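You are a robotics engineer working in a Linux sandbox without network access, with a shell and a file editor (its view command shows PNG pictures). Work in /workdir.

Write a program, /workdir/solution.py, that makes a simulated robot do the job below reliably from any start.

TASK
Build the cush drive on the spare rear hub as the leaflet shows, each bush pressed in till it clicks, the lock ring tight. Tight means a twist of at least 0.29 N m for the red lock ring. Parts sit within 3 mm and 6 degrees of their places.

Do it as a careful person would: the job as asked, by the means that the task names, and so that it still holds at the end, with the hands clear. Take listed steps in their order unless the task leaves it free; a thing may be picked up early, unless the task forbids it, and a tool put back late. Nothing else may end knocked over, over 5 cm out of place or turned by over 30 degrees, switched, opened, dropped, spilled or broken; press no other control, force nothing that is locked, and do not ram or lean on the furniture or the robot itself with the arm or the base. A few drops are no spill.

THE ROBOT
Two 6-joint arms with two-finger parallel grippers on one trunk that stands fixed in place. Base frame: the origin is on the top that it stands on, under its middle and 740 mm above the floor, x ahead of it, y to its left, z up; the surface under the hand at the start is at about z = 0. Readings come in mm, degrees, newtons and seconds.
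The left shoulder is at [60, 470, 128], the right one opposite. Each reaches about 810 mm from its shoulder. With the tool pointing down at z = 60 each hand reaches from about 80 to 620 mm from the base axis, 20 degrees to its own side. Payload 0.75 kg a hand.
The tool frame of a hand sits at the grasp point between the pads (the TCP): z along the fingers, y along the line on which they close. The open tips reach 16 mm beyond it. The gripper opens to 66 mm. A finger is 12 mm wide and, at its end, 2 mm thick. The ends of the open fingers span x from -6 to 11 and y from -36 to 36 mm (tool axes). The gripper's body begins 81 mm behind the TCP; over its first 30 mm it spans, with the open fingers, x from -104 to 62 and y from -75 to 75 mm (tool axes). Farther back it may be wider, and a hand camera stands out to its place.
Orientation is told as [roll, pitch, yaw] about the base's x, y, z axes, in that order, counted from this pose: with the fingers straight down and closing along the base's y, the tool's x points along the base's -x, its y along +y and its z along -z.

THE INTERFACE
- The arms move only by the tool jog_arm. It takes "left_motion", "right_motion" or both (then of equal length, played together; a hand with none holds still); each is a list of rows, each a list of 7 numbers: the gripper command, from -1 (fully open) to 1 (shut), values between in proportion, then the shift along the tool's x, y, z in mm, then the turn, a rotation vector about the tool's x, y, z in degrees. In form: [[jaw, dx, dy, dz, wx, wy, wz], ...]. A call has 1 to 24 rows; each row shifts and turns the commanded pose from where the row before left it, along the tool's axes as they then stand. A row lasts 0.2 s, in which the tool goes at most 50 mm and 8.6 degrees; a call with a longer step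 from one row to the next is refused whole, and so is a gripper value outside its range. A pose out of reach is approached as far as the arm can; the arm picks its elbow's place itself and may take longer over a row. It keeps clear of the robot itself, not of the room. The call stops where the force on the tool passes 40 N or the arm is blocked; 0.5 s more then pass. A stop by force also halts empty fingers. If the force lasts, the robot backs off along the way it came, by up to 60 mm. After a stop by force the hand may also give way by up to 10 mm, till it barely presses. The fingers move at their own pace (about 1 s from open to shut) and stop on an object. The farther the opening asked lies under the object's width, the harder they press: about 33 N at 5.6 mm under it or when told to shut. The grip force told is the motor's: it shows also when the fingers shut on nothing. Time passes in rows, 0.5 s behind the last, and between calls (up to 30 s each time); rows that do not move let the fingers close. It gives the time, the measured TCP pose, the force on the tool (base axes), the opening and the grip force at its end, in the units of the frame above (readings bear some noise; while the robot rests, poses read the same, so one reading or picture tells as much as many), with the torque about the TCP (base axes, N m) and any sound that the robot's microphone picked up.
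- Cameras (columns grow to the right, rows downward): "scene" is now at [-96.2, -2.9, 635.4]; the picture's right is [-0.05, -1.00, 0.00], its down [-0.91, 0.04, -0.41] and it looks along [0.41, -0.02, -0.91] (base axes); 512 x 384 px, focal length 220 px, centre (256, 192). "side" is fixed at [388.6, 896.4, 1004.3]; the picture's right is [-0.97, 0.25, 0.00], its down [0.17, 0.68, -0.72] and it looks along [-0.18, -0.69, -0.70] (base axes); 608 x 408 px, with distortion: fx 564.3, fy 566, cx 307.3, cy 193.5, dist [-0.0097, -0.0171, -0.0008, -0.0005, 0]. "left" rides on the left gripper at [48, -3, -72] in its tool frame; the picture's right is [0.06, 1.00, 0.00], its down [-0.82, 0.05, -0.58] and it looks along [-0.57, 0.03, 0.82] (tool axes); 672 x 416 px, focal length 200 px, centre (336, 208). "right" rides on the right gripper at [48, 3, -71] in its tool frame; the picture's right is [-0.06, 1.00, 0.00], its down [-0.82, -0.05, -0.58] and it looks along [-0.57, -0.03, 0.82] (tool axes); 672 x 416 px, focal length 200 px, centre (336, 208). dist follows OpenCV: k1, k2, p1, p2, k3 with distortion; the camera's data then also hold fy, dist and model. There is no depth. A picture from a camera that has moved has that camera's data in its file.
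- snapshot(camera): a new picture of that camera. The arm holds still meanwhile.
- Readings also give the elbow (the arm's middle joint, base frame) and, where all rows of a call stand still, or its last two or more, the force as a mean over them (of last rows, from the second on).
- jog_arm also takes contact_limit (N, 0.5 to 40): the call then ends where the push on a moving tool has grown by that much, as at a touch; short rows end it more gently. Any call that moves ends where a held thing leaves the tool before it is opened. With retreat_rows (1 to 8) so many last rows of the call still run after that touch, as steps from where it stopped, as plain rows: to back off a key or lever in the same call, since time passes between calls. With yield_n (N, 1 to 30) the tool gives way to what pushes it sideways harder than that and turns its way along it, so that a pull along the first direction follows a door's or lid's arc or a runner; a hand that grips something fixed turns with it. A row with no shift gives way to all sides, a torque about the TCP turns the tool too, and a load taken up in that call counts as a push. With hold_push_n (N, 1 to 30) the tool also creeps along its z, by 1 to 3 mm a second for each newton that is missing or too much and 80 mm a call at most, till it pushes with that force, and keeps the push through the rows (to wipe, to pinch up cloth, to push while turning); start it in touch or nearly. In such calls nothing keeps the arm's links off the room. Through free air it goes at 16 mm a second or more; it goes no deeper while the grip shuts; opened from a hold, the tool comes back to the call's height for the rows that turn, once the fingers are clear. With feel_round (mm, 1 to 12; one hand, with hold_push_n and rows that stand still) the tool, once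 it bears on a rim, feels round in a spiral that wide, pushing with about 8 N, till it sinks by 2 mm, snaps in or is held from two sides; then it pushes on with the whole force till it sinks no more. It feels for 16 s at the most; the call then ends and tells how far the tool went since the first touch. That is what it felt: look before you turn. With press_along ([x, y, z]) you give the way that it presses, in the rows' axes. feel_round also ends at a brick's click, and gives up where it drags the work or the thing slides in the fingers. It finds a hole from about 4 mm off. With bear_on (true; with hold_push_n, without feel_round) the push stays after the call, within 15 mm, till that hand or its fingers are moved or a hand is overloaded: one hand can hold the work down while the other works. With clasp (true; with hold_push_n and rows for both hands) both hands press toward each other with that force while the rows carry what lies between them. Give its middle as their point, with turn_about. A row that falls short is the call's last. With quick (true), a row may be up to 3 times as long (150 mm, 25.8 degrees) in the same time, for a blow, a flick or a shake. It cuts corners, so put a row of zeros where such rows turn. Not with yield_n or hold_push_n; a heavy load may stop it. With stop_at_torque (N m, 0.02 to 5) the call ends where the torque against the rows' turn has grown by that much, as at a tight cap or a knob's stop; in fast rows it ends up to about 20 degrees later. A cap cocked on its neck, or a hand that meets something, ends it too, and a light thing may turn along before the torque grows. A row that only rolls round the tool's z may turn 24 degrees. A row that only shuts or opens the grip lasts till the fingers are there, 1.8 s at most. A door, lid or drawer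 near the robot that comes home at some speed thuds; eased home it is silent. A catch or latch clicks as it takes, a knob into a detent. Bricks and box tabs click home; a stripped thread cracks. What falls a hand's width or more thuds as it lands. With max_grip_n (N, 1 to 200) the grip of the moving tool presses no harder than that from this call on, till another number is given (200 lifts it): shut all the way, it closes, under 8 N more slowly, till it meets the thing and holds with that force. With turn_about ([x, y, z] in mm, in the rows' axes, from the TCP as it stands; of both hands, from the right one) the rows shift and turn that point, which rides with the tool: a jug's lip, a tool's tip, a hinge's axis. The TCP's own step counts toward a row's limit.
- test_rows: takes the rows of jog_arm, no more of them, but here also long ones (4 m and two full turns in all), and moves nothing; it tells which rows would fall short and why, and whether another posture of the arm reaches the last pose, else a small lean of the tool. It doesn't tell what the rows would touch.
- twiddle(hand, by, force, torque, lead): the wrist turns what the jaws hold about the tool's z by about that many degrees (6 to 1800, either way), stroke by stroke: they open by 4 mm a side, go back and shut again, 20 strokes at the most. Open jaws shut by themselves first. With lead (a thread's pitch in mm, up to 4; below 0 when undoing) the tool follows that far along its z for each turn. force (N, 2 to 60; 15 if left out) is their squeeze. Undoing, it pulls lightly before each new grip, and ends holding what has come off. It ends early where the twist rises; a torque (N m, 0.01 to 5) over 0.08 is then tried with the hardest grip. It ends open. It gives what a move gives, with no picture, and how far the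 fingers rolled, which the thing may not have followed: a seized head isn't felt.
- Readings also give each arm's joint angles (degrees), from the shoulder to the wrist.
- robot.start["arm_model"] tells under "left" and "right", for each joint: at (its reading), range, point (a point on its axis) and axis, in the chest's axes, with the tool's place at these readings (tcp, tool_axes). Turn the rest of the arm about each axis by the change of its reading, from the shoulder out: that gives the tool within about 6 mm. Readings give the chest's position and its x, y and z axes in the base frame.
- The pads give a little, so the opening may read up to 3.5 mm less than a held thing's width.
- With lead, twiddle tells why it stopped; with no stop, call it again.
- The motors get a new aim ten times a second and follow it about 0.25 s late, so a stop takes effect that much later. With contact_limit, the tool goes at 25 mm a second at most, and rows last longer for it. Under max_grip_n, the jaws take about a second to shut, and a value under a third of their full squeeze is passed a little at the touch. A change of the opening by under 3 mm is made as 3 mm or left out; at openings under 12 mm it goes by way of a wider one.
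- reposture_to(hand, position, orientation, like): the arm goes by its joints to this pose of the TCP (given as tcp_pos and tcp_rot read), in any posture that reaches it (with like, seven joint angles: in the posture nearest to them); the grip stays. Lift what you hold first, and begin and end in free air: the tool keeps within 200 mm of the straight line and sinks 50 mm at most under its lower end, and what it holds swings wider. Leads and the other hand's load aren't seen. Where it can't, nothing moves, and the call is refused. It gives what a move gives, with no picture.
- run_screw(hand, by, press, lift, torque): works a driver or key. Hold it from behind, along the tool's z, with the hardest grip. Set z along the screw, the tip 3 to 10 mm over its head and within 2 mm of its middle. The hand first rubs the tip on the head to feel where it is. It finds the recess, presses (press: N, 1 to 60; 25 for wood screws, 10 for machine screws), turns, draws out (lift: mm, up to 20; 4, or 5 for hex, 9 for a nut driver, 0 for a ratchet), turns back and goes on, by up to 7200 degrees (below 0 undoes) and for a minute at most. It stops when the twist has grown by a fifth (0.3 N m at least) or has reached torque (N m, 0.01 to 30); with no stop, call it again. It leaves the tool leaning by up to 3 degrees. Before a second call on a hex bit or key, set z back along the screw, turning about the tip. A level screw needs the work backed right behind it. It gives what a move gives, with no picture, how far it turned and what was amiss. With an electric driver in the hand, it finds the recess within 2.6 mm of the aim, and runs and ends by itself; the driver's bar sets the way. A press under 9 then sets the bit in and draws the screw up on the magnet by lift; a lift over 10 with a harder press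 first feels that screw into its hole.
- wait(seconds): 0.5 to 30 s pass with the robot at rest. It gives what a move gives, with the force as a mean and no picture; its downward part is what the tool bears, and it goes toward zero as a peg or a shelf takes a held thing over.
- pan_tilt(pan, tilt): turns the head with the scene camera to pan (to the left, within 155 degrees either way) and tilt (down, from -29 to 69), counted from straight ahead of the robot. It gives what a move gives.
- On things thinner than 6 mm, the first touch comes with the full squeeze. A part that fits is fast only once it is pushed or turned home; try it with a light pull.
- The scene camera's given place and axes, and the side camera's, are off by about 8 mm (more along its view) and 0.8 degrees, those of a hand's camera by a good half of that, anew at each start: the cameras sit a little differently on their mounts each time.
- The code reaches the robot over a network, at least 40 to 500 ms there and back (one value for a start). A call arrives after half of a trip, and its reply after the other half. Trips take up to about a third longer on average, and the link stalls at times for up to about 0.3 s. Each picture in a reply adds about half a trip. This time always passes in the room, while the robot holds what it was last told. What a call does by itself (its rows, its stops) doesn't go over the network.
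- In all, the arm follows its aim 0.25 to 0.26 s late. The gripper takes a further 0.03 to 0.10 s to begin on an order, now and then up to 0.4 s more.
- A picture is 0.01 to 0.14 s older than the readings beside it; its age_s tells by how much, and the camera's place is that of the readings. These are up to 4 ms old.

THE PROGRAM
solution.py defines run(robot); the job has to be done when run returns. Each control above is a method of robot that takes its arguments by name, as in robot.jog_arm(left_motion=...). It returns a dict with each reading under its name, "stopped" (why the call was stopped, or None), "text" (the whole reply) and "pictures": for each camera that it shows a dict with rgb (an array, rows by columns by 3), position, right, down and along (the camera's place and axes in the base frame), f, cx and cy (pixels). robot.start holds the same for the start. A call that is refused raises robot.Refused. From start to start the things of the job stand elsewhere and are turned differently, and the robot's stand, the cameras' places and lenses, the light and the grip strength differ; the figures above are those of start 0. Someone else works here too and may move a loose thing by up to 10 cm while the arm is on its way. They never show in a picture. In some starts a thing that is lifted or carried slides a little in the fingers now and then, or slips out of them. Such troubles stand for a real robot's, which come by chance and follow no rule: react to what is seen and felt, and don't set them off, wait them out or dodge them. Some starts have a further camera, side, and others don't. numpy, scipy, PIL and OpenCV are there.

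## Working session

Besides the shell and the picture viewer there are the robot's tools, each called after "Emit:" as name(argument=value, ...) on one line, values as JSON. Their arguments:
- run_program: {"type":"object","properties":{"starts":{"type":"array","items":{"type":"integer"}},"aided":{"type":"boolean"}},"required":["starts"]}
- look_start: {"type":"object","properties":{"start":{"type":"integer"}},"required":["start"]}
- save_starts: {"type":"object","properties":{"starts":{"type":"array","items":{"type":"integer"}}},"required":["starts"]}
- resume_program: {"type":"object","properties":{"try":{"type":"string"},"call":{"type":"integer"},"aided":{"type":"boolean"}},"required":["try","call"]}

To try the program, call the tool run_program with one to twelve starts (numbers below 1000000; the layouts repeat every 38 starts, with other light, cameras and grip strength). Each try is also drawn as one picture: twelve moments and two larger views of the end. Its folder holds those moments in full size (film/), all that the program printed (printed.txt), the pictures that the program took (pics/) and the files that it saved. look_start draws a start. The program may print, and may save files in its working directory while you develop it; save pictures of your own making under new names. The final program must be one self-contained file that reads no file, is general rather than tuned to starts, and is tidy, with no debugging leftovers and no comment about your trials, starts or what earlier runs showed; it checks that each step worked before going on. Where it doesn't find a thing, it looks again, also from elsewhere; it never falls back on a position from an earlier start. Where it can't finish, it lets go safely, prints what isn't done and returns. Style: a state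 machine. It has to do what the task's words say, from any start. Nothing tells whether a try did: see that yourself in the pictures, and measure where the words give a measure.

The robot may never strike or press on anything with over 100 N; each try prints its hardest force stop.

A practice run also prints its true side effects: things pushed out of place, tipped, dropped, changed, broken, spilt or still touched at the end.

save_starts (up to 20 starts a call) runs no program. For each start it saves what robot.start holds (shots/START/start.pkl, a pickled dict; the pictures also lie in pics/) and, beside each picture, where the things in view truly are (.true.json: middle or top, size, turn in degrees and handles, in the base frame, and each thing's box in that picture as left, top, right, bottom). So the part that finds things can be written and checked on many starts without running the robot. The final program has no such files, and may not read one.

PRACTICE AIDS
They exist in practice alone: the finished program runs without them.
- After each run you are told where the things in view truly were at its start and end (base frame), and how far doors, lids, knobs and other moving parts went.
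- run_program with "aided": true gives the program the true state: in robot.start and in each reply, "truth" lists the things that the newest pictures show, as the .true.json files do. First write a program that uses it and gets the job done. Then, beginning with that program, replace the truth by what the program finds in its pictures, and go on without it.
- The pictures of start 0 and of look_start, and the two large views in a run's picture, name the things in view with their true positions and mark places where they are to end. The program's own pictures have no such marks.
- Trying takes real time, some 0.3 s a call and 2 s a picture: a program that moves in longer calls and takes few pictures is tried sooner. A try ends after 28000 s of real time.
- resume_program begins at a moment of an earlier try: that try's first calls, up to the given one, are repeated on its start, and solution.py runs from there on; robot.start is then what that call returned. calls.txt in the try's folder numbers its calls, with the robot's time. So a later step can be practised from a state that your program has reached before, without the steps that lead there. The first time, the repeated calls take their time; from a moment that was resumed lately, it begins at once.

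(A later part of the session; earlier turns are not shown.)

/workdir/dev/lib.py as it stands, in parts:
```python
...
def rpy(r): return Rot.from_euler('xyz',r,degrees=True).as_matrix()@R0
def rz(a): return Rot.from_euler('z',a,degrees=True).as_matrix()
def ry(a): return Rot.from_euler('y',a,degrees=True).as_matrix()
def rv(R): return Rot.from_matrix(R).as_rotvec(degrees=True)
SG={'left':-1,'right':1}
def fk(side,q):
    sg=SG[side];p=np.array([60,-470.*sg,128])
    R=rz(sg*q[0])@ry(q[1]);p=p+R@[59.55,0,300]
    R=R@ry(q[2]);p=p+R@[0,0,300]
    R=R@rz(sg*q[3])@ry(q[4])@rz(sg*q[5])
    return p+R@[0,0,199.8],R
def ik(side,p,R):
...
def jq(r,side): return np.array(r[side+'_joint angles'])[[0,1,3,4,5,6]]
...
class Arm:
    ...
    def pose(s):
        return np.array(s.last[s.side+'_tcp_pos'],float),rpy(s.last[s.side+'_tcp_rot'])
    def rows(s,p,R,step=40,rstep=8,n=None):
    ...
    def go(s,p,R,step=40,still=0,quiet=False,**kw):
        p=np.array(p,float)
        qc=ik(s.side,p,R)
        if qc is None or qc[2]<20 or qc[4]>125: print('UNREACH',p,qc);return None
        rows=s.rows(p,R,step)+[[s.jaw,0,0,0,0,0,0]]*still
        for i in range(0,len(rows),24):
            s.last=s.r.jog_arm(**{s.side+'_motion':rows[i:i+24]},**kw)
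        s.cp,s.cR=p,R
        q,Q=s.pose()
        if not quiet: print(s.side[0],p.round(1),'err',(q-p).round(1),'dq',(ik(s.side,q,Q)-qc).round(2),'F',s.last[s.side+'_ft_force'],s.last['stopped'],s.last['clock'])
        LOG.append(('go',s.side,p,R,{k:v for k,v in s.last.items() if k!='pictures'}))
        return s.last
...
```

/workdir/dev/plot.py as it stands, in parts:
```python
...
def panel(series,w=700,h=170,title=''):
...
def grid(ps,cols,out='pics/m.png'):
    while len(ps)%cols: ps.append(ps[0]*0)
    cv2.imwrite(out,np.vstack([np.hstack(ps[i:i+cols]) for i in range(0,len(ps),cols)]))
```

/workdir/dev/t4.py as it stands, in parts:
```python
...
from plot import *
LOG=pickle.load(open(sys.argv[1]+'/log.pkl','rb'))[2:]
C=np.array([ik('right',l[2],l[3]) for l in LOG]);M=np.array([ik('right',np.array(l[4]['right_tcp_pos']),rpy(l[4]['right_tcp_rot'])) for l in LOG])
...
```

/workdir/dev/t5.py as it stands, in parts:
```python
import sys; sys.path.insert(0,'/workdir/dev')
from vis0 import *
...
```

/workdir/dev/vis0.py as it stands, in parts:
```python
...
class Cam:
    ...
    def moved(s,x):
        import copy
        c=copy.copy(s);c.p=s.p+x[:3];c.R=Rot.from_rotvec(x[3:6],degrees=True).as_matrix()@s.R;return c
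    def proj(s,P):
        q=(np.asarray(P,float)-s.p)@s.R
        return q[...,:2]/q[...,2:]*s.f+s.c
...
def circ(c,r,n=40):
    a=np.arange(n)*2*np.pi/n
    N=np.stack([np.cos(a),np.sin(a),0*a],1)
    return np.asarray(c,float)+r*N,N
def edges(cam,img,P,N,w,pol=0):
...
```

Emit:
run_program(starts=[24,6,22], aided=true)

```text
start 24: the program ran to its end; ended at 228 s after 181 calls; force stops 0; side effects: none; picture: runs/007_start24/film.png
truly, at the start (base frame, mm): blue inner spacer middle [323.0, 353.0, 6.0], turned 27.0 degrees; five-pin drive flange middle [379.0, 153.0, 24.0], turned 116.0 degrees; quick-change sprocket middle [354.0, -251.0, 23.0], turned -90.0 degrees; black axle collar middle [440.0, -24.0, 10.0], turned 146.0 degrees; orange cush bush middle [158.0, 11.0, 14.0], turned 116.0 degrees; orange cush bush middle [230.0, 144.0, 14.0], turned 137.0 degrees; orange cush bush middle [66.0, 111.0, 14.0], turned 143.0 degrees; orange cush bush middle [94.0, 51.0, 14.0], turned -37.0 degrees; orange cush bush middle [110.0, 164.0, 14.0], turned 68.0 degrees; red lock ring middle [94.0, -73.0, 7.0], turned -46.0 degrees; awning hub grease tin middle [477.0, -506.0, 34.0], turned -94.0 degrees; steel drip pan middle [422.0, -497.0, 10.0], turned -94.0 degrees; awning contact spray can middle [597.0, -509.0, 107.0], turned -94.0 degrees; black sprocket rest middle [354.0, -251.0, 10.0], turned -100.0 degrees; cush drive leaflet middle [613.0, 71.0, 133.0], turned -93.0 degrees; steel drip pan middle [489.0, 461.0, 10.0], turned -94.0 degrees
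truly, at the end (base frame, mm): blue inner spacer middle [323.0, 353.0, 6.0], turned 27.0 degrees; five-pin drive flange middle [379.0, 153.0, 24.0], turned 116.0 degrees; quick-change sprocket middle [354.0, -251.0, 23.0], turned -90.0 degrees; black axle collar middle [440.0, -24.0, 10.0], turned 146.0 degrees; orange cush bush middle [158.0, 11.0, 14.0], turned 116.0 degrees; orange cush bush middle [230.0, 144.0, 14.0], turned 137.0 degrees; orange cush bush middle [66.0, 111.0, 14.0], turned 143.0 degrees; orange cush bush middle [94.0, 51.0, 14.0], turned -37.0 degrees; orange cush bush middle [110.0, 164.0, 14.0], turned 68.0 degrees; red lock ring middle [94.0, -73.0, 7.0], turned -46.0 degrees; steel drip pan middle [422.0, -497.0, 10.0], turned -94.0 degrees; awning hub grease tin middle [477.0, -506.0, 34.0], turned -94.0 degrees; black sprocket rest middle [354.0, -251.0, 10.0], turned -100.0 degrees; steel drip pan middle [489.0, 461.0, 10.0], turned -94.0 degrees; awning contact spray can middle [597.0, -509.0, 107.0], turned -94.0 degrees; awning chain lube can middle [663.0, 449.0, 107.0], turned -94.0 degrees
9  0.63 -0.29  0.22  0.09] F [-6.8, -15.2, -5.9] None 151.2
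r [ 259.9 -122.9  196.5] err [ 1.3  0.8 -9.7] dq [ 0.21  1.46 -0.21 -0.83  0.25  0.36] F [3.8, 5.7, 2.5] None 155.0
r [261.5  -7.8 200.7] err [-0.1 -1.  -3.4] dq [ 0.12  0.25  0.19 -0.39  0.19  0.4 ] F [-5.7, -12.5, -6.4] None 158.7
r [288.9 -11.6 197.9] err [-1.1  0.6 -5. ] dq [ 0.37  0.16  0.66 -0.6  -0.49 -0.04] F [-6.4, -12.4, -6.3] None 161.7
r [ 255.9 -122.3  230.3] err [  1.2   2.8 -11. ] dq [ 0.3   1.72 -0.22 -0.51  0.17  0.02] F [3.9, 7.8, 3.5] None 165.2
r [272.9  10.7 231.2] err [ 1.  -1.2 -4.9] dq [ 0.03  0.25  0.47 -0.48  0.04  0.05] F [-5.9, -14.5, -7.3] None 168.8
r [270.2   9.9 202.8] err [ 1.5 -0.6 -2. ] dq [ 0.06 -0.2   0.72 -0.62 -0.6   0.03] F [0.1, -0.4, 1.0] None 172.0
r [255.2 -60.3 216.9] err [  1.1   3.1 -16.6] dq [ 0.23  1.9   0.29 -0.46 -0.41 -0.11] F [4.2, 9.5, 1.8] None 175.2
r [261.   -3.9 210.7] err [ 0.7 -1.3 -4.9] dq [ 0.09  0.36  0.32 -0.56  0.17 -0.06] F [-5.6, -13.1, -6.0] None 178.5
r [ 183.8 -158.6  124.5] err [1.1 1.5 0.7] dq [ 0.24  0.23 -0.33 -0.75  0.04  0.58] F [1.3, 0.6, 4.8] None 182.5
r [290.8  -6.4 198.5] err [-0.8 -2.  -4.5] dq [ 0.25 -0.13  1.06 -0.69 -0.33 -0.05] F [-4.1, -7.7, -3.3] None 187.6
r [ 140.5 -189.8  143.2] err [0.3 0.8 2.4] dq [ 0.32  0.1  -0.54 -0.55  0.69  0.57] F [0.2, -0.5, 4.8] None 192.0
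r [170.7 -61.5 208.6] err [ 0.3 -2.3 -3. ] dq [ 0.21  0.04  0.58 -0.66  0.13  0.08] F [-1.8, -8.3, -4.0] None 197.0
r [281.9 -17.8 200.9] err [-0.5 -0.7 -4.6] dq [ 0.28  0.23  0.53 -0.67 -0.09 -0.09] F [-5.9, -12.3, -4.9] None 200.6
r [273.2 -18.7 196.6] err [-0.7 -0.1 -4.4] dq [ 0.32  0.45  0.11 -0.63  0.17 -0.03] F [-5.4, -11.9, -4.8] None 203.6
r [279.8 -18.5 239.9] err [-1.6  1.2 -2.8] dq [ 0.48  0.61 -0.47 -0.68  0.49 -0.27] F [-6.1, -11.9, -6.8] None 206.8
r [263.8 -12.8 216.5] err [ -0.2   2.5 -12. ] dq [ 0.52  1.37 -0.02 -0.96 -0.04  0.05] F [5.1, 11.7, 4.9] None 210.1
r [288.8   3.8 208.5] err [-0.5 -0.3 -4.4] dq [ 0.27  0.75 -0.51 -0.62  0.75 -0.26] F [-6.5, -13.9, -6.4] None 214.0
r [274.6  10.9 191. ] err [  3.    1.7 -21. ] dq [ 0.01  2.6  -0.59 -0.59  0.35 -0.17] F [7.7, 15.1, 4.1] None 217.3
r [261.3  -0.9 203.7] err [  3.3   2.8 -20.1] dq [ 0.09  2.87 -1.1  -0.72  0.76  0.04] F [7.0, 13.6, 4.6] None 221.6
r [ 346.  -228.1  261.3] err [ 3.9  5.2 -9. ] dq [ 0.31  1.65 -0.33 -0.12 -0.48  0.32] F [7.4, 6.3, 3.6] None 225.4
r [ 280. -420.  260.] err [ 3.6  1.9 -0.6] dq [ 0.22  0.85 -0.54  0.05 -0.12  0.33] F [5.7, 1.0, 4.0] None 227.4

start 6: the program ran to its end; ended at 227 s after 184 calls; force stops 0; side effects: none; picture: runs/007_start6/film.png
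truly, at the start (base frame, mm): blue inner spacer middle [349.0, 167.0, 6.0], turned 65.0 degrees; five-pin drive flange middle [142.0, 319.0, 24.0], turned -14.0 degrees; quick-change sprocket middle [389.0, -254.0, 23.0], turned -88.0 degrees; black axle collar middle [222.0, -261.0, 10.0], turned 10.0 degrees; orange cush bush middle [160.0, -137.0, 14.0], turned 53.0 degrees; orange cush bush middle [277.0, 216.0, 14.0], turned -34.0 degrees; orange cush bush middle [107.0, -40.0, 14.0], turned 93.0 degrees; orange cush bush middle [97.0, 40.0, 14.0], turned -17.0 degrees; orange cush bush middle [413.0, 212.0, 14.0], turned 107.0 degrees; red lock ring middle [228.0, -152.0, 7.0], turned 88.0 degrees; black sprocket rest middle [389.0, -254.0, 10.0], turned -98.0 degrees; cush drive leaflet middle [608.0, 52.0, 133.0], turned -89.0 degrees
truly, at the end (base frame, mm): blue inner spacer middle [349.0, 167.0, 6.0], turned 65.0 degrees; five-pin drive flange middle [142.0, 319.0, 24.0], turned -14.0 degrees; quick-change sprocket middle [389.0, -254.0, 23.0], turned -88.0 degrees; black axle collar middle [222.0, -261.0, 10.0], turned 10.0 degrees; orange cush bush middle [160.0, -137.0, 14.0], turned 53.0 degrees; orange cush bush middle [277.0, 216.0, 14.0], turned -34.0 degrees; orange cush bush middle [107.0, -40.0, 14.0], turned 93.0 degrees; orange cush bush middle [97.0, 40.0, 14.0], turned -17.0 degrees; orange cush bush middle [413.0, 212.0, 14.0], turned 107.0 degrees; red lock ring middle [228.0, -152.0, 7.0], turned 88.0 degrees; black sprocket rest middle [389.0, -254.0, 10.0], turned -98.0 degrees; steel drip pan middle [484.0, -471.0, 10.0], turned -90.0 degrees; steel drip pan middle [477.0, 489.0, 10.0], turned -90.0 degrees; awning hub grease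 tin middle [539.0, -476.0, 34.0], turned -90.0 degrees; awning contact spray can middle [659.0, -470.0, 107.0], turned -90.0 degrees; awning chain lube can middle [652.0, 490.0, 107.0], turned -90.0 degrees
 -0.21 -0.18  0.05  0.17  0.1 ] F [-7.3, -12.6, -5.2] None 150.1
r [ 271.9 -122.9  196.5] err [ 0.5  1.7 -7.4] dq [ 0.09  1.13 -0.07  0.01 -0.05 -0.24] F [4.7, 6.1, 1.7] None 153.7
r [300.9 -11.6 197.9] err [ 1.6 -1.6  3.4] dq [-0.2  -0.51  0.22 -0.11 -0.15 -0.15] F [-6.7, -11.1, -4.4] None 157.3
r [ 244.3 -229.8  113.2] err [0.3 1.3 6.5] dq [ 0.03 -0.93 -0.32  0.15  0.22 -0.24] F [0.7, 0.9, 3.1] None 161.5
r [ 267.9 -122.3  230.3] err [-1.3 -6.   2.4] dq [-0.32 -1.23  0.93 -0.06  0.1  -0.14] F [-3.3, -6.6, -3.2] None 166.1
r [282.2   9.9 202.8] err [ 1.3 -2.3  2. ] dq [-0.16 -0.87  1.15 -0.19 -0.64 -0.12] F [-5.9, -12.9, -5.1] None 169.5
r [267.2 -60.3 216.9] err [ -1.1   5.7 -13.8] dq [ 0.49  1.75 -0.08 -0.12 -0.53  0.2 ] F [5.3, 12.2, 2.0] None 172.6
r [273.   -3.9 210.7] err [ 0.8 -3.6  1.4] dq [-0.14 -0.68  0.88 -0.29 -0.07 -0.16] F [-5.3, -11.2, -4.0] None 175.6
r [ 195.8 -158.6  124.5] err [-1.1  1.4  4.3] dq [ 0.42 -0.76  0.12 -0.4  -0.43  0.21] F [-0.1, 0.6, 4.3] None 179.4
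r [302.8  -6.4 198.5] err [0.9 1.8 3.3] dq [ 0.05  0.32 -1.13 -0.13  0.46 -0.22] F [-5.1, -11.0, -5.5] None 184.3
r [240.2 -40.3 222. ] err [ 3.5 -0.3 -6. ] dq [-0.24  0.74 -0.02 -0.42  0.04 -0.32] F [-2.2, -5.9, -4.9] None 187.5
r [ 152.5 -189.8  143.2] err [1.1 1.1 5.7] dq [ 0.06 -0.63 -0.37 -0.47  0.13  0.1 ] F [-1.5, 0.1, 3.1] None 191.7
r [182.7 -61.5 208.6] err [ 0.5 -3.5  2.6] dq [ 0.01 -0.81  0.64 -0.36 -0.03  0.05] F [-0.9, -7.2, -3.4] None 196.6
r [293.9 -17.8 200.9] err [0.3 0.5 2.1] dq [ 0.05 -0.29  0.11 -0.15 -0.36 -0.22] F [-5.4, -11.2, -3.9] None 200.0
r [285.2 -18.7 196.6] err [-0.4  1.   2.1] dq [ 0.18 -0.13 -0.16 -0.23 -0.13 -0.38] F [-5.4, -10.9, -4.9] None 202.8
r [172.4 -36.3 211.4] err [  1.3   2.5 -11.7] dq [-0.03  1.71 -0.16 -0.32  0.11  0.39] F [0.2, 9.7, 1.4] None 206.2
r [275.8 -12.8 216.5] err [-0.1  0.3  1.3] dq [ 0.13 -0.22  0.12 -0.28 -0.23 -0.28] F [-5.4, -10.6, -5.2] None 210.0
r [298.2 -15.  206.7] err [  0.4   2.4 -15.5] dq [ 0.17  1.76 -0.08 -0.21  0.   -0.31] F [7.2, 14.0, 3.1] None 213.9
r [286.6  10.9 191. ] err [ 1.1 -0.2  4.3] dq [-0.1  -0.36 -0.17 -0.06 -0.07 -0.29] F [-0.4, -1.6, 1.4] None 216.9
r [273.3  -0.9 203.7] err [  2.1   3.6 -15.2] dq [ 0.09  2.05 -0.63 -0.3   0.02 -0.05] F [7.2, 12.9, 3.4] None 220.9
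r [ 351.  -229.1  262.9] err [ 2.9  4.8 -7.8] dq [-0.05  1.38 -0.21  0.69 -0.43  0.32] F [6.7, 4.7, 2.5] None 224.5
r [ 280. -420.  260.] err [ 3.4  1.2 -2.4] dq [-0.65  0.76 -0.12  0.87 -0.43 -0.46] F [6.0, 2.1, 2.1] None 226.6

start 22: the program ran to its end; ended at 230 s after 182 calls; force stops 0; side effects: none; picture: runs/007_start22/film.png
truly, at the start (base frame, mm): blue inner spacer middle [127.0, 228.0, 6.0], turned 93.0 degrees; five-pin drive flange middle [423.0, 142.0, 24.0], turned 179.0 degrees; quick-change sprocket middle [347.0, -218.0, 23.0], turned -77.0 degrees; black axle collar middle [40.0, -166.0, 10.0], turned -158.0 degrees; orange cush bush middle [310.0, 144.0, 14.0], turned 11.0 degrees; orange cush bush middle [338.0, 304.0, 14.0], turned 36.0 degrees; orange cush bush middle [424.0, 255.0, 14.0], turned 119.0 degrees; orange cush bush middle [123.0, 57.0, 14.0], turned -70.0 degrees; orange cush bush middle [443.0, -32.0, 14.0], turned 141.0 degrees; red lock ring middle [132.0, -158.0, 7.0], turned 50.0 degrees; steel drip pan middle [453.0, -472.0, 10.0], turned -92.0 degrees; awning hub grease tin middle [508.0, -479.0, 34.0], turned -92.0 degrees; awning contact spray can middle [628.0, -477.0, 107.0], turned -92.0 degrees; black sprocket rest middle [347.0, -218.0, 10.0], turned -87.0 degrees; cush drive leaflet middle [613.0, -33.0, 133.0], turned -88.0 degrees
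truly, at the end (base frame, mm): blue inner spacer middle [127.0, 228.0, 6.0], turned 93.0 degrees; five-pin drive flange middle [423.0, 142.0, 24.0], turned 179.0 degrees; quick-change sprocket middle [347.0, -218.0, 23.0], turned -77.0 degrees; black axle collar middle [40.0, -166.0, 10.0], turned -158.0 degrees; orange cush bush middle [310.0, 144.0, 14.0], turned 11.0 degrees; orange cush bush middle [338.0, 304.0, 14.0], turned 36.0 degrees; orange cush bush middle [424.0, 255.0, 14.0], turned 119.0 degrees; orange cush bush middle [123.0, 57.0, 14.0], turned -70.0 degrees; orange cush bush middle [443.0, -32.0, 14.0], turned 141.0 degrees; red lock ring middle [132.0, -158.0, 7.0], turned 50.0 degrees; steel drip pan middle [453.0, -472.0, 10.0], turned -92.0 degrees; black sprocket rest middle [347.0, -218.0, 10.0], turned -87.0 degrees; awning hub grease tin middle [508.0, -479.0, 34.0], turned -92.0 degrees; steel drip pan middle [483.0, 488.0, 10.0], turned -92.0 degrees; awning contact spray can middle [628.0, -477.0, 107.0], turned -92.0 degrees; awning chain lube can middle [658.0, 482.0, 107.0], turned -92.0 degrees
57 -0.38 -0.04 -0.07] F [-2.4, -4.9, -3.6] None 149.7
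r [ 269.3 -111.7  208.5] err [-0.9 -2.2 -3.3] dq [ 0.18 -0.09  0.61 -0.55 -0.07  0.01] F [-3.0, -5.9, -3.2] None 152.9
r [263.5   4.2 200.7] err [ 0.3 -3.  -5. ] dq [ 0.01 -0.35  1.51 -0.47 -0.57  0.25] F [-6.2, -10.9, -4.3] None 156.2
r [290.9   0.4 197.9] err [-2.4 -1.5 -5.4] dq [ 0.3  -0.44  1.77 -0.36 -0.78 -0.12] F [-5.8, -11.0, -6.0] None 159.2
r [ 257.9 -110.3  230.3] err [  0.6   2.6 -11.3] dq [ 0.53  1.55 -0.04 -0.94 -0.    0.33] F [3.5, 6.9, 1.9] None 162.6
r [ 234.3 -217.8  113.2] err [ 1.3 -1.1  1.7] dq [ 0.04 -0.28 -0.08 -0.67  0.16  0.27] F [0.7, 0.0, 3.8] None 166.4
r [257.2 -48.3 216.9] err [ 0.3 -1.4 -5.4] dq [ 0.07  0.    1.08 -0.42 -0.52 -0.1 ] F [-3.0, -10.4, -4.5] None 171.8
r [263.    8.1 210.7] err [ 0.9 -3.3 -5.8] dq [ 0.01  0.05  1.01 -0.63  0.09 -0.27] F [-4.9, -11.4, -4.5] None 175.0
r [ 185.8 -146.6  124.5] err [ 0.5 -1.4  0.8] dq [ 0.07 -0.29  0.15 -0.51  0.14  0.26] F [1.1, 0.5, 3.8] None 179.1
r [292.8   5.6 198.5] err [-2.1 -1.2 -5.2] dq [ 0.37  0.    0.95 -0.58 -0.19 -0.16] F [-5.4, -10.7, -4.2] None 184.1
r [ 171.1 -136.9  162.6] err [ 0.5 -0.3 -0.6] dq [ 0.12  0.21 -0.12 -0.39  0.28  0.12] F [1.3, 2.2, 2.9] None 187.9
r [230.2 -28.3 222. ] err [-0.4 -0.3 -4.4] dq [ 0.32  0.36  0.29 -0.72  0.09  0.03] F [-5.7, -12.8, -5.7] None 192.7
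r [ 142.5 -177.8  143.2] err [-0.1 -1.4  0.8] dq [ 0.3  -0.26  0.06 -0.56  0.43  0.53] F [0.8, -0.3, 3.1] None 196.9
r [172.7 -49.5 208.6] err [-1.1 -2.3 -4.1] dq [ 0.37  0.06  0.73 -0.62  0.07  0.08] F [-1.0, -6.4, -3.7] None 202.1
r [283.9  -5.8 200.9] err [-1.4 -1.1 -4.4] dq [ 0.32  0.04  0.8  -0.57 -0.12 -0.07] F [-4.1, -7.4, -2.3] None 205.8
r [275.2  -6.7 196.6] err [-1.2 -1.1 -4.1] dq [ 0.37 -0.15  1.08 -0.76 -0.45 -0.2 ] F [-5.5, -11.5, -4.8] None 208.8
r [265.8  -0.8 216.5] err [-1.5 -0.4 -4.9] dq [ 0.32  0.01  0.95 -0.5  -0.29 -0.37] F [-5.4, -13.0, -5.8] None 212.1
r [288.2  -3.  206.7] err [  0.8   2.3 -18.7] dq [ 0.3   2.62 -1.04 -0.68  0.94 -0.32] F [4.2, 9.0, 1.6] None 216.1
r [276.6  22.9 191. ] err [ 1.3 -0.5 -4.9] dq [-0.02  0.34  0.31 -0.36 -0.13 -0.03] F [2.3, 3.5, 3.3] None 219.3
r [263.3  11.1 203.7] err [  3.4   1.7 -21.9] dq [ 0.03  2.57 -0.36 -0.76  0.28 -0.28] F [5.0, 13.0, 3.4] None 223.4
r [ 351.3 -222.4  264.9] err [ 3.5  6.1 -8.9] dq [ 0.45  1.85 -0.67 -0.16 -0.14  0.41] F [6.6, 6.0, 2.4] None 227.3
r [ 280. -420.  260.] err [ 4.1  3.3 -1.8] dq [ 0.68  1.07 -0.48 -0.13 -0.26  0.47] F [4.4, 1.3, 2.6] None 229.4
```

```bash
cd /workdir; cat > dev/t6.py <<'E'
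import sys; sys.path.insert(0,'/workdir/dev')
from vis0 import *
from lib import rpy,rv,jq,ik
def hub(c,yaw,g=(46,15.09,68)):
    Rp,rp,rr=g
    Ps=[];Ns=[];pol=[]
    for k in range(5):
        a=np.radians(yaw+72*k)
        P,N=circ(np.array(c)+[Rp*np.cos(a),Rp*np.sin(a),0],rp,30);Ps.append(P);Ns.append(N);pol+= [1]*30
    P,N=circ(c,rr,100);Ps.append(P);Ns.append(N);pol+=[-1]*100
    return np.vstack(Ps),np.vstack(Ns),np.array(pol)
if __name__=='__main__':
  for run in sys.argv[1:]:
    LOG=pickle.load(open(run+'/log.pkl','rb'))
    b=[l for l in LOG if l[0]=='hub'][0][1];h=np.array([b[1],b[2],75.])
    P,N,pol=hub(h,b[3]);out=[]
    prevq={}
    for k,l in enumerate(LOG):
        if l[0]!='snap': continue
        side=l[1];c0=Cam(l[5][side]);img=cv2.GaussianBlur(c0.rgb.astype(np.float32).mean(2),(0,0),0.7)
        best=None
        G=np.stack(np.meshgrid(np.arange(-36,37,3.),np.arange(-36,37,3.),[-16,-8,0,8,16]),-1).reshape(-1,1,3)
        for dw in (-5,0,5):
            Pw,Nw,_=hub(h,b[3]+dw);Pw=Pw[::2];Nw=Nw[::2]
            a=c0.proj(Pw+2.5*Nw+G);bb=c0.proj(Pw-2.5*Nw+G)
            v=(map_coordinates(img,[a[...,1],a[...,0]],order=0,mode='nearest')-map_coordinates(img,[bb[...,1],bb[...,0]],order=0,mode='nearest'))*pol[::2]
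            sc=np.clip(v,-30,30).mean(1);i=sc.argmax()
            if best is None or sc[i]>best[0]: best=(sc[i],G[i,0])
        x=np.r_[-best[1],0,0,0]
        for w in (6,5,4,3,2,2):
            u,n,st=edges(c0.moved(x),img,P,N,w,pol);ok=st>8
            f=lambda x:((c0.moved(x).proj(P)-u)*n).sum(1)[ok]
            r=least_squares(f,x,loss='cauchy',f_scale=w/8);x=r.x
        inl=(abs(r.fun)<0.4).sum()
        c=c0.moved(x);tp=np.array(l[4][side+'_tcp_pos']);tR=rpy(l[4][side+'_tcp_rot'])
        out.append(dict(side=side,q=ik(side,tp,tR),qj=jq(l[4],side),qc=ik(side,l[2],l[3]),cp=c.p,cR=c.R,c0p=c0.p,c0R=c0.R,inl=inl,x=x,h=h,yaw=b[3],k=k,H=r.jac.T@r.jac,truth=l[6],F=l[4][side+'_ft_force']))
    print(run,[o['inl'] for o in out])
    pickle.dump(out,open(run+'/hubfit.pkl','wb'))
E
time python3 dev/t6.py runs/007_start24 runs/007_start6 runs/007_start22 | sed 's/np.int64//g; s/[()]//g'
```

```text
runs/007_start24 [241, 243, 212, 216, 199, 218, 214, 228, 226, 222, 244, 226, 215, 223, 224, 225, 240, 225, 203, 227, 223, 225, 232, 190, 221, 242, 154, 223, 222, 240, 161, 147, 221, 173, 235, 233, 175, 204, 215, 208, 240, 158, 196, 162, 210, 205, 235, 236, 240, 235, 217, 220]
runs/007_start6 [240, 187, 173, 181, 195, 195, 181, 239, 192, 173, 177, 197, 195, 193, 235, 204, 206, 200, 220, 194, 212, 192, 203, 197, 223, 229, 142, 217, 163, 220, 149, 164, 206, 165, 207, 161, 160, 229, 194, 229, 159, 213, 174, 134, 166, 224, 236, 181, 242, 231, 239, 241]
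runs/007_start22 [240, 249, 218, 224, 228, 224, 231, 225, 246, 212, 210, 224, 227, 241, 232, 226, 213, 203, 217, 227, 219, 226, 209, 211, 233, 242, 181, 233, 218, 244, 198, 185, 223, 219, 232, 240, 220, 185, 234, 244, 203, 219, 221, 224, 188, 217, 230, 239, 243, 250, 240, 237]
real	0m31.747s
user	0m30.986s
sys	0m0.670s
```

```bash
cd /workdir; cat > dev/t7.py <<'E'
import sys; sys.path.insert(0,'/workdir/dev')
from vis0 import *
from lib import *
def grav(side,q):
    # rough gravity torques (N m)
    sg=SG[side];p=np.zeros(3);R=rz(sg*q[0]);ax=[np.array([0,0,sg*1.]),R[:,1]];pt=[p,p]
    R=R@ry(q[1]);m=[(0.8,p+R@[20,0,210],1)];p=p+R@[59.55,0,300];ax.append(R[:,1]);pt.append(p)
    R=R@ry(q[2]);m.append((0.32,p+R@[0,0,105],2));m.append((0.41,p+R@[0,0,260],3));ax.append(sg*R[:,2]);pt.append(p);p=p+R@[0,0,300]
    R=R@rz(sg*q[3]);ax.append(R[:,1]);pt.append(p);R=R@ry(q[4]);m.append((0.12,p+R@[0,0,45],4));ax.append(sg*R[:,2]);pt.append(p)
    R=R@rz(sg*q[5]);m.append((0.6,p+R@[-15,0,110],5))
    return np.array([sum(np.cross((c-pt[j])/1000,[0,0,-9.81*mm])@ax[j] for mm,c,k in m if k>=j) for j in range(6)])
names=['o1','o2','o3','o4','o5','o6','mx','my','mz','rx','ry','rz','g2','g3','g4','g5','b1','b2','b3','b4','b5','b6','px','py','pz','tx','ty','s1','s2','s3','s4','s5','s6','l1','l2','l3','wx','wy']
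def model(o,v):
    side=o['side'];q=o['q']
    if 'g' not in o:
        o['g']=grav(side,q);p,R=fk(side,q);o['mp']=R.T@(o['c0p']-p);o['mR']=R.T@o['c0R']
    d=v[:6].copy();d[1:5]+=v[12:16]*o['g'][1:5]
    d+=v[16:22]*o['dir']
    d+=v[27:33]*(q-o['qm'])/100
    q=q+d
    sg=SG[side];p=np.array([60,-470.*sg,128])+v[22:25]
    R=Rot.from_rotvec([v[25],v[26],0],degrees=True).as_matrix()@rz(sg*q[0])@ry(q[1]);p=p+R@[59.55,0,300+v[33]]
    R=R@ry(q[2]);p=p+R@[0,0,300+v[34]]
    R=R@rz(sg*q[3])@ry(q[4])@Rot.from_rotvec([v[36],v[37],0],degrees=True).as_matrix()@rz(sg*q[5]);p=p+R@[0,0,199.8+v[35]]
    return p+R@(o['mp']+v[6:9]),R@Rot.from_rotvec(v[9:12],degrees=True).as_matrix()@o['mR']
def fit(O,free,show=True):
    idx=[names.index(n) for n in free];n=len(idx)
    def unpack(x):
        V={}
        for k,s in enumerate(('left','right')):
            V[s]=np.zeros(len(names));V[s][idx]=x[5+k*n:5+(k+1)*n]
        return V
    def errs(x):
        V=unpack(x);E=[]
        for o in O:
            p,R=model(o,V[o['side']])
            Q=rz(x[3]);cp=o['h']+x[:3]+Q@(o['cp']-o['h'])*(1+x[4]/100);cR=Q@o['cR']
            E.append(np.r_[p-cp,rv(R@cR.T)])
        return np.array(E)
    def res(x):
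        E=errs(x)
        r=[]
        for o,e in zip(O,E): r.append(o['W']@e)
        return np.r_[np.concatenate(r),x[5:]/30,x[:5]/30]
    r=least_squares(res,np.zeros(5+2*n),loss='soft_l1',max_nfev=12)
    E=errs(r.x)
    # error of the hub's place as seen
    eh=np.array([e[:3]+np.cross(np.radians(e[3:]),o['h']-o['cp']) for o,e in zip(O,E)])
    print(' cost %.0f'%r.cost,'hub',O[0]['h']+r.x[:3],r.x[3:5],'rms',np.sqrt((E**2).mean(0)),'at hub',np.sqrt((eh**2).mean(0)))
    if show:
        for s,v in unpack(r.x).items(): print('   ',s,' '.join('%s %.2f'%(nm,v[names.index(nm)]) for nm in free))
    return E,eh
def load(run):
    O=pickle.load(open(run+'/hubfit.pkl','rb'))
    LOG=pickle.load(open(run+'/log.pkl','rb'))
    for s in ('left','right'):
        qm=np.mean([o['q'] for o in O if o['side']==s],0);em=np.median([o['q']-o['qc'] for o in O if o['side']==s],0)
        for o in O:
            if o['side']!=s: continue
            o['qm']=qm
            prev=[ik(s,l[2],l[3]) for l in LOG[:o['k']] if l[0]=='go' and l[1]==s]
            d=np.zeros(6)
            for a,b in zip(prev[:-1],prev[1:]): d=np.where(abs(b-a)>1,np.sign(b-a),d)
            o['dir']=d
            C=np.linalg.inv(o['H'])*0.3**2+np.diag([.15]*3+[.04]*3)**2
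            o['W']=np.linalg.cholesky(np.linalg.inv(C)).T
    return O
if __name__=='__main__':
  base=names[:5]+names[6:12]
  for run in sys.argv[1:]:
    O=load(run);print(run)
    fit(O,base)
    fit(O,base+['g2','g3','g4','g5'])
    fit(O,base+['g2','g3','g4','g5','px','py','pz','tx','ty'])
    fit(O,base+['g2','g3','g4','g5','px','py','pz','tx','ty']+names[16:22])
E
time python3 dev/t7.py runs/007_start24
```

```text
runs/007_start24
 cost 1045 hub [272.88  -4.17  74.73] [1.88 1.1 ] rms [3.14 3.18 1.47 0.6  0.47 0.43] at hub [1.67 1.73 1.44]
    left o1 -2.28 o2 0.86 o3 -0.57 o4 3.36 o5 -0.13 mx -3.02 my 2.25 mz 0.61 rx -0.92 ry -0.47 rz 3.64
    right o1 -0.21 o2 -0.24 o3 -0.20 o4 -0.50 o5 -2.51 mx -0.77 my 0.94 mz -0.60 rx -0.91 ry 0.78 rz -2.03
 cost 4217 hub [275.85  -4.06  75.04] [0.19 0.08] rms [10.98  5.65  4.51  1.43  1.4   2.45] at hub [5.09 4.85 6.02]
    left o1 -0.30 o2 -0.00 o3 -0.12 o4 0.26 o5 -0.11 mx -0.06 my 0.11 mz 0.01 rx -0.33 ry -0.30 rz 0.11 g2 0.19 g3 -0.39 g4 -0.10 g5 0.01
    right o1 -0.23 o2 0.18 o3 -0.17 o4 -0.31 o5 -0.54 mx -0.01 my 0.04 mz 0.04 rx -0.21 ry 0.05 rz -0.18 g2 0.13 g3 -0.54 g4 0.03 g5 0.02
 cost 4635 hub [275.92  -4.02  75.02] [0.11 0.06] rms [11.36  5.82  5.12  1.55  1.42  2.45] at hub [5.76 5.14 6.91]
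    left o1 -0.16 o2 -0.00 o3 -0.12 o4 0.10 o5 -0.12 mx -0.03 my 0.05 mz 0.00 rx -0.15 ry -0.13 rz 0.03 g2 0.20 g3 -0.42 g4 -0.03 g5 -0.01 px 0.04 py -0.01 pz -0.00 tx -0.04 ty 0.03
    right o1 -0.18 o2 0.04 o3 -0.19 o4 -0.17 o5 -0.32 mx -0.02 my 0.01 mz 0.02 rx -0.04 ry -0.02 rz -0.03 g2 0.17 g3 -0.66 g4 0.01 g5 -0.02 px 0.04 py 0.03 pz -0.02 tx -0.07 ty -0.02
 cost 1673 hub [274.77  -4.02  75.3 ] [1.96 0.71] rms [3.75 3.89 2.56 1.07 1.06 0.72] at hub [1.83 2.02 1.81]
    left o1 -1.65 o2 0.73 o3 -0.11 o4 2.02 o5 -0.66 mx -1.01 my 0.91 mz 0.46 rx -2.05 ry -1.64 rz 3.57 g2 -0.05 g3 -0.05 g4 -1.21 g5 0.32 px 0.80 py -0.15 pz -0.23 tx -0.18 ty 1.34 b1 -0.10 b2 0.01 b3 0.13 b4 0.00 b5 -0.18 b6 -0.83
    right o1 -0.33 o2 0.16 o3 -0.25 o4 -0.60 o5 -2.39 mx 0.05 my 0.82 mz -0.08 rx -1.08 ry 0.17 rz -1.39 g2 -0.05 g3 -0.10 g4 -0.05 g5 0.45 px 0.43 py 0.17 pz -0.07 tx -0.31 ty 0.18 b1 0.00 b2 -0.06 b3 -0.10 b4 -0.17 b5 -0.01 b6 -0.71
real	0m13.605s
user	0m17.051s
sys	0m0.106s
```

```bash
cd /workdir; python3 - <<'E'
s=open('dev/t7.py').read()
s=s.replace("    r=least_squares(res,np.zeros(5+2*n),loss='soft_l1',max_nfev=12)\n","""    x=np.zeros(5+2*n);w=1
    for it in range(5):
        r0=res(x)
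        if it<2: J=np.array([(res(x+1e-4*e)-r0)/1e-4 for e in np.eye(len(x))]).T
        if it>1: w=1/np.sqrt(np.sqrt(1+(r0/2)**2))
        x=x-np.linalg.lstsq(J*np.reshape(w,(-1,1)),r0*w,rcond=None)[0]
    class r: pass
    r.x=x;r.cost=(res(x)**2).sum()
""")
open('dev/t7.py','w').write(s)
E
export OMP_NUM_THREADS=1; time python3 dev/t7.py runs/007_start24 runs/007_start6
```

```text
runs/007_start24
 cost 306 hub [267.05  -4.39  78.8 ] [ 0.59 -0.07] rms [1.5  0.86 0.43 0.1  0.1  0.34] at hub [0.19 0.29 0.23]
    left o1 -1.74 o2 -0.23 o3 -0.04 o4 3.31 o5 -0.25 mx -6.95 my 7.07 mz 5.02 rx -0.24 ry -0.07 rz 4.67
    right o1 0.49 o2 0.10 o3 -0.50 o4 -0.71 o5 -1.92 mx -1.01 my 3.98 mz -2.75 rx -0.65 ry 0.49 rz -0.03
 cost 291 hub [266.94  -4.75  78.42] [ 0.56 -0.01] rms [1.49 0.83 0.41 0.1  0.1  0.34] at hub [0.2  0.28 0.2 ]
    left o1 -1.71 o2 -0.13 o3 0.13 o4 3.30 o5 -0.31 mx -6.89 my 7.06 mz 4.91 rx -0.23 ry -0.06 rz 4.68 g2 -0.01 g3 -0.05 g4 -0.10 g5 -0.02
    right o1 0.49 o2 -0.12 o3 0.21 o4 -0.71 o5 -1.98 mx -1.03 my 4.04 mz -2.37 rx -0.64 ry 0.48 rz -0.01 g2 0.02 g3 -0.16 g4 0.25 g5 0.28
 cost 253 hub [269.68  -5.4   76.54] [0.16 0.03] rms [1.49 0.79 0.32 0.08 0.08 0.35] at hub [0.19 0.26 0.17]
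    left o1 -1.24 o2 0.06 o3 0.10 o4 3.28 o5 -0.42 mx -6.95 my 6.92 mz 5.89 rx -0.25 ry -0.07 rz 4.64 g2 -0.01 g3 -0.03 g4 0.07 g5 0.21 px 6.33 py 1.49 pz -0.38 tx -0.11 ty -0.03
    right o1 0.22 o2 -0.18 o3 0.18 o4 -0.82 o5 -2.04 mx -0.96 my 4.41 mz -2.22 rx -0.56 ry 0.46 rz 0.11 g2 0.01 g3 -0.17 g4 0.14 g5 0.40 px -0.01 py -0.09 pz -1.15 tx -0.13 ty 0.29
 cost 243 hub [269.75  -4.76  76.44] [0.43 0.02] rms [1.48 0.78 0.32 0.08 0.08 0.34] at hub [0.19 0.26 0.16]
    left o1 -1.53 o2 0.05 o3 0.11 o4 3.29 o5 -0.43 mx -7.01 my 6.89 mz 6.16 rx -0.25 ry -0.08 rz 4.63 g2 -0.01 g3 -0.03 g4 0.19 g5 0.32 px 4.05 py 1.14 pz -0.24 tx -0.13 ty -0.04 b1 -0.00 b2 0.01 b3 0.00 b4 0.00 b5 0.00 b6 -0.03
    right o1 0.47 o2 -0.26 o3 0.19 o4 -0.80 o5 -2.03 mx -0.94 my 4.46 mz -2.06 rx -0.55 ry 0.46 rz 0.11 g2 0.01 g3 -0.18 g4 0.16 g5 0.43 px 2.17 py -0.38 pz -1.20 tx -0.19 ty 0.30 b1 0.01 b2 -0.00 b3 -0.00 b4 0.01 b5 -0.01 b6 -0.03
runs/007_start6
 cost 712 hub [281.77   4.87  78.08] [ 0.09 -0.09] rms [2.45 1.13 0.69 0.14 0.2  0.55] at hub [0.2  0.35 0.28]
    left o1 -0.79 o2 0.17 o3 -0.21 o4 3.15 o5 0.96 mx -3.87 my 7.60 mz 5.56 rx -0.16 ry -0.47 rz 5.76
    right o1 -0.88 o2 0.11 o3 0.06 o4 0.73 o5 2.27 mx -0.31 my -5.11 mz 3.84 rx -0.49 ry 0.26 rz -1.82
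 cost 684 hub [281.03   4.7   78.57] [ 0.08 -0.15] rms [2.44 1.07 0.61 0.14 0.21 0.55] at hub [0.21 0.27 0.23]
    left o1 -0.70 o2 0.02 o3 -0.25 o4 3.14 o5 0.95 mx -4.06 my 7.48 mz 5.25 rx -0.16 ry -0.41 rz 5.69 g2 0.01 g3 0.03 g4 -0.09 g5 -0.02
    right o1 -0.81 o2 -0.17 o3 0.55 o4 0.73 o5 2.25 mx -0.52 my -4.97 mz 3.57 rx -0.47 ry 0.32 rz -1.76 g2 0.03 g3 -0.10 g4 -0.02 g5 0.11
 cost 543 hub [283.35   1.45  76.11] [-0.09  0.01] rms [2.42 0.98 0.33 0.1  0.09 0.56] at hub [0.16 0.18 0.2 ]
    left o1 -0.54 o2 0.39 o3 0.07 o4 3.22 o5 0.76 mx -4.04 my 8.10 mz 5.69 rx 0.06 ry -0.46 rz 5.73 g2 -0.01 g3 -0.06 g4 0.07 g5 0.29 px 3.48 py -1.58 pz -0.90 tx 0.03 ty -0.37
    right o1 -0.91 o2 0.01 o3 0.72 o4 0.79 o5 2.01 mx -0.44 my -5.05 mz 4.35 rx -0.55 ry 0.30 rz -1.69 g2 0.01 g3 -0.14 g4 0.07 g5 0.41 px 1.16 py -3.85 pz -0.21 tx -0.12 ty -0.17
 cost 532 hub [283.36   1.51  76.02] [-0.1  -0.02] rms [2.41 0.99 0.32 0.1  0.09 0.55] at hub [0.15 0.18 0.19]
    left o1 -0.53 o2 0.40 o3 0.09 o4 3.21 o5 0.75 mx -4.12 my 8.04 mz 6.04 rx 0.05 ry -0.45 rz 5.71 g2 -0.00 g3 -0.06 g4 0.17 g5 0.39 px 3.51 py -1.51 pz -0.73 tx -0.02 ty -0.38 b1 -0.00 b2 0.00 b3 -0.00 b4 -0.00 b5 -0.00 b6 -0.03
    right o1 -0.91 o2 0.02 o3 0.87 o4 0.79 o5 1.99 mx -0.46 my -5.00 mz 4.25 rx -0.54 ry 0.29 rz -1.69 g2 0.00 g3 -0.18 g4 0.00 g5 0.40 px 1.13 py -3.98 pz -0.29 tx -0.20 ty -0.13 b1 -0.00 b2 -0.01 b3 -0.02 b4 0.01 b5 -0.02 b6 0.01
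real	0m6.309s
user	0m6.173s
sys	0m0.091s
```

```bash
cd /workdir; cat > dev/t8.py <<'E'
import sys; sys.path.insert(0,'/workdir/dev')
from lib import *
from plot import *
from t7 import grav
ps=[[] for j in range(6)]
for run in sys.argv[1:]:
  LOG=pickle.load(open(run+'/log.pkl','rb'))
  for s in ('left','right'):
    G=[l for l in LOG if l[0]=='go' and l[1]==s]
    C=np.array([ik(s,l[2],l[3]) for l in G]);M=np.array([ik(s,np.array(l[4][s+'_tcp_pos']),rpy(l[4][s+'_tcp_rot'])) for l in G])
    g=np.array([grav(s,q) for q in M])[1:];mv=np.diff(M,axis=0);lag=(C-M)[1:]
    line=''
    for j in range(6):
        up=mv[:,j]>.7;dn=mv[:,j]<-.7
        ps[j].append((g[:,1 if j!=2 else 2],lag[:,j],up,dn))
        line+=' J%d up %.2f dn %.2f w %.2f sd %.2f|'%(j+1,np.median(lag[up,j]),np.median(lag[dn,j]),np.median(lag[up,j])-np.median(lag[dn,j]),lag[up,j].std())
    print(s[0],line)
P=[]
for j in (1,2,4):
    for k in (0,1,3):
        g,l,up,dn=ps[j][k]
        P.append(panel([(g[up],l[up],'r.'),(g[dn],l[dn],'b.')],w=450,h=220,title=f'J{j+1} {k}'))
grid(P,3)
E
python3 dev/t8.py runs/007_start24 runs/007_start6 runs/007_start22
```

```text
l  J1 up 0.09 dn -0.19 w 0.28 sd 0.30| J2 up 0.59 dn -1.43 w 2.03 sd 0.33| J3 up 0.41 dn -0.67 w 1.08 sd 0.34| J4 up 0.44 dn -0.01 w 0.45 sd 0.35| J5 up 0.32 dn -0.33 w 0.65 sd 0.37| J6 up 0.05 dn -0.20 w 0.25 sd 0.33|
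r  J1 up 0.00 dn -0.33 w 0.33 sd 0.09| J2 up 0.26 dn -1.74 w 2.01 sd 0.40| J3 up 0.44 dn -0.83 w 1.27 sd 0.47| J4 up 0.84 dn 0.43 w 0.41 sd 0.21| J5 up 0.35 dn -0.30 w 0.65 sd 0.34| J6 up 0.07 dn -0.44 w 0.51 sd 0.33|
l  J1 up 0.18 dn -0.21 w 0.39 sd 0.25| J2 up 1.02 dn -0.89 w 1.91 sd 0.34| J3 up 0.07 dn -1.16 w 1.23 sd 0.36| J4 up 0.15 dn -0.29 w 0.44 sd 0.40| J5 up 0.76 dn -0.06 w 0.81 sd 0.32| J6 up 0.33 dn 0.21 w 0.11 sd 0.39|
r  J1 up 0.19 dn -0.10 w 0.28 sd 0.18| J2 up 0.82 dn -0.95 w 1.76 sd 0.38| J3 up 0.37 dn -0.89 w 1.25 sd 0.29| J4 up 0.28 dn -0.02 w 0.30 sd 0.32| J5 up 0.44 dn -0.13 w 0.57 sd 0.35| J6 up 0.22 dn 0.14 w 0.08 sd 0.30|
l  J1 up 0.17 dn -0.34 w 0.51 sd 0.18| J2 up 0.98 dn -1.21 w 2.19 sd 0.27| J3 up 0.31 dn -1.04 w 1.35 sd 0.31| J4 up 0.24 dn -0.03 w 0.27 sd 0.31| J5 up 0.56 dn -0.35 w 0.90 sd 0.29| J6 up 0.17 dn -0.23 w 0.40 sd 0.24|
r  J1 up 0.02 dn -0.43 w 0.45 sd 0.14| J2 up 0.23 dn -1.34 w 1.58 sd 0.24| J3 up 0.38 dn -1.00 w 1.39 sd 0.33| J4 up 0.92 dn 0.42 w 0.50 sd 0.20| J5 up 0.37 dn -0.30 w 0.68 sd 0.27| J6 up -0.00 dn -0.64 w 0.64 sd 0.29|
```

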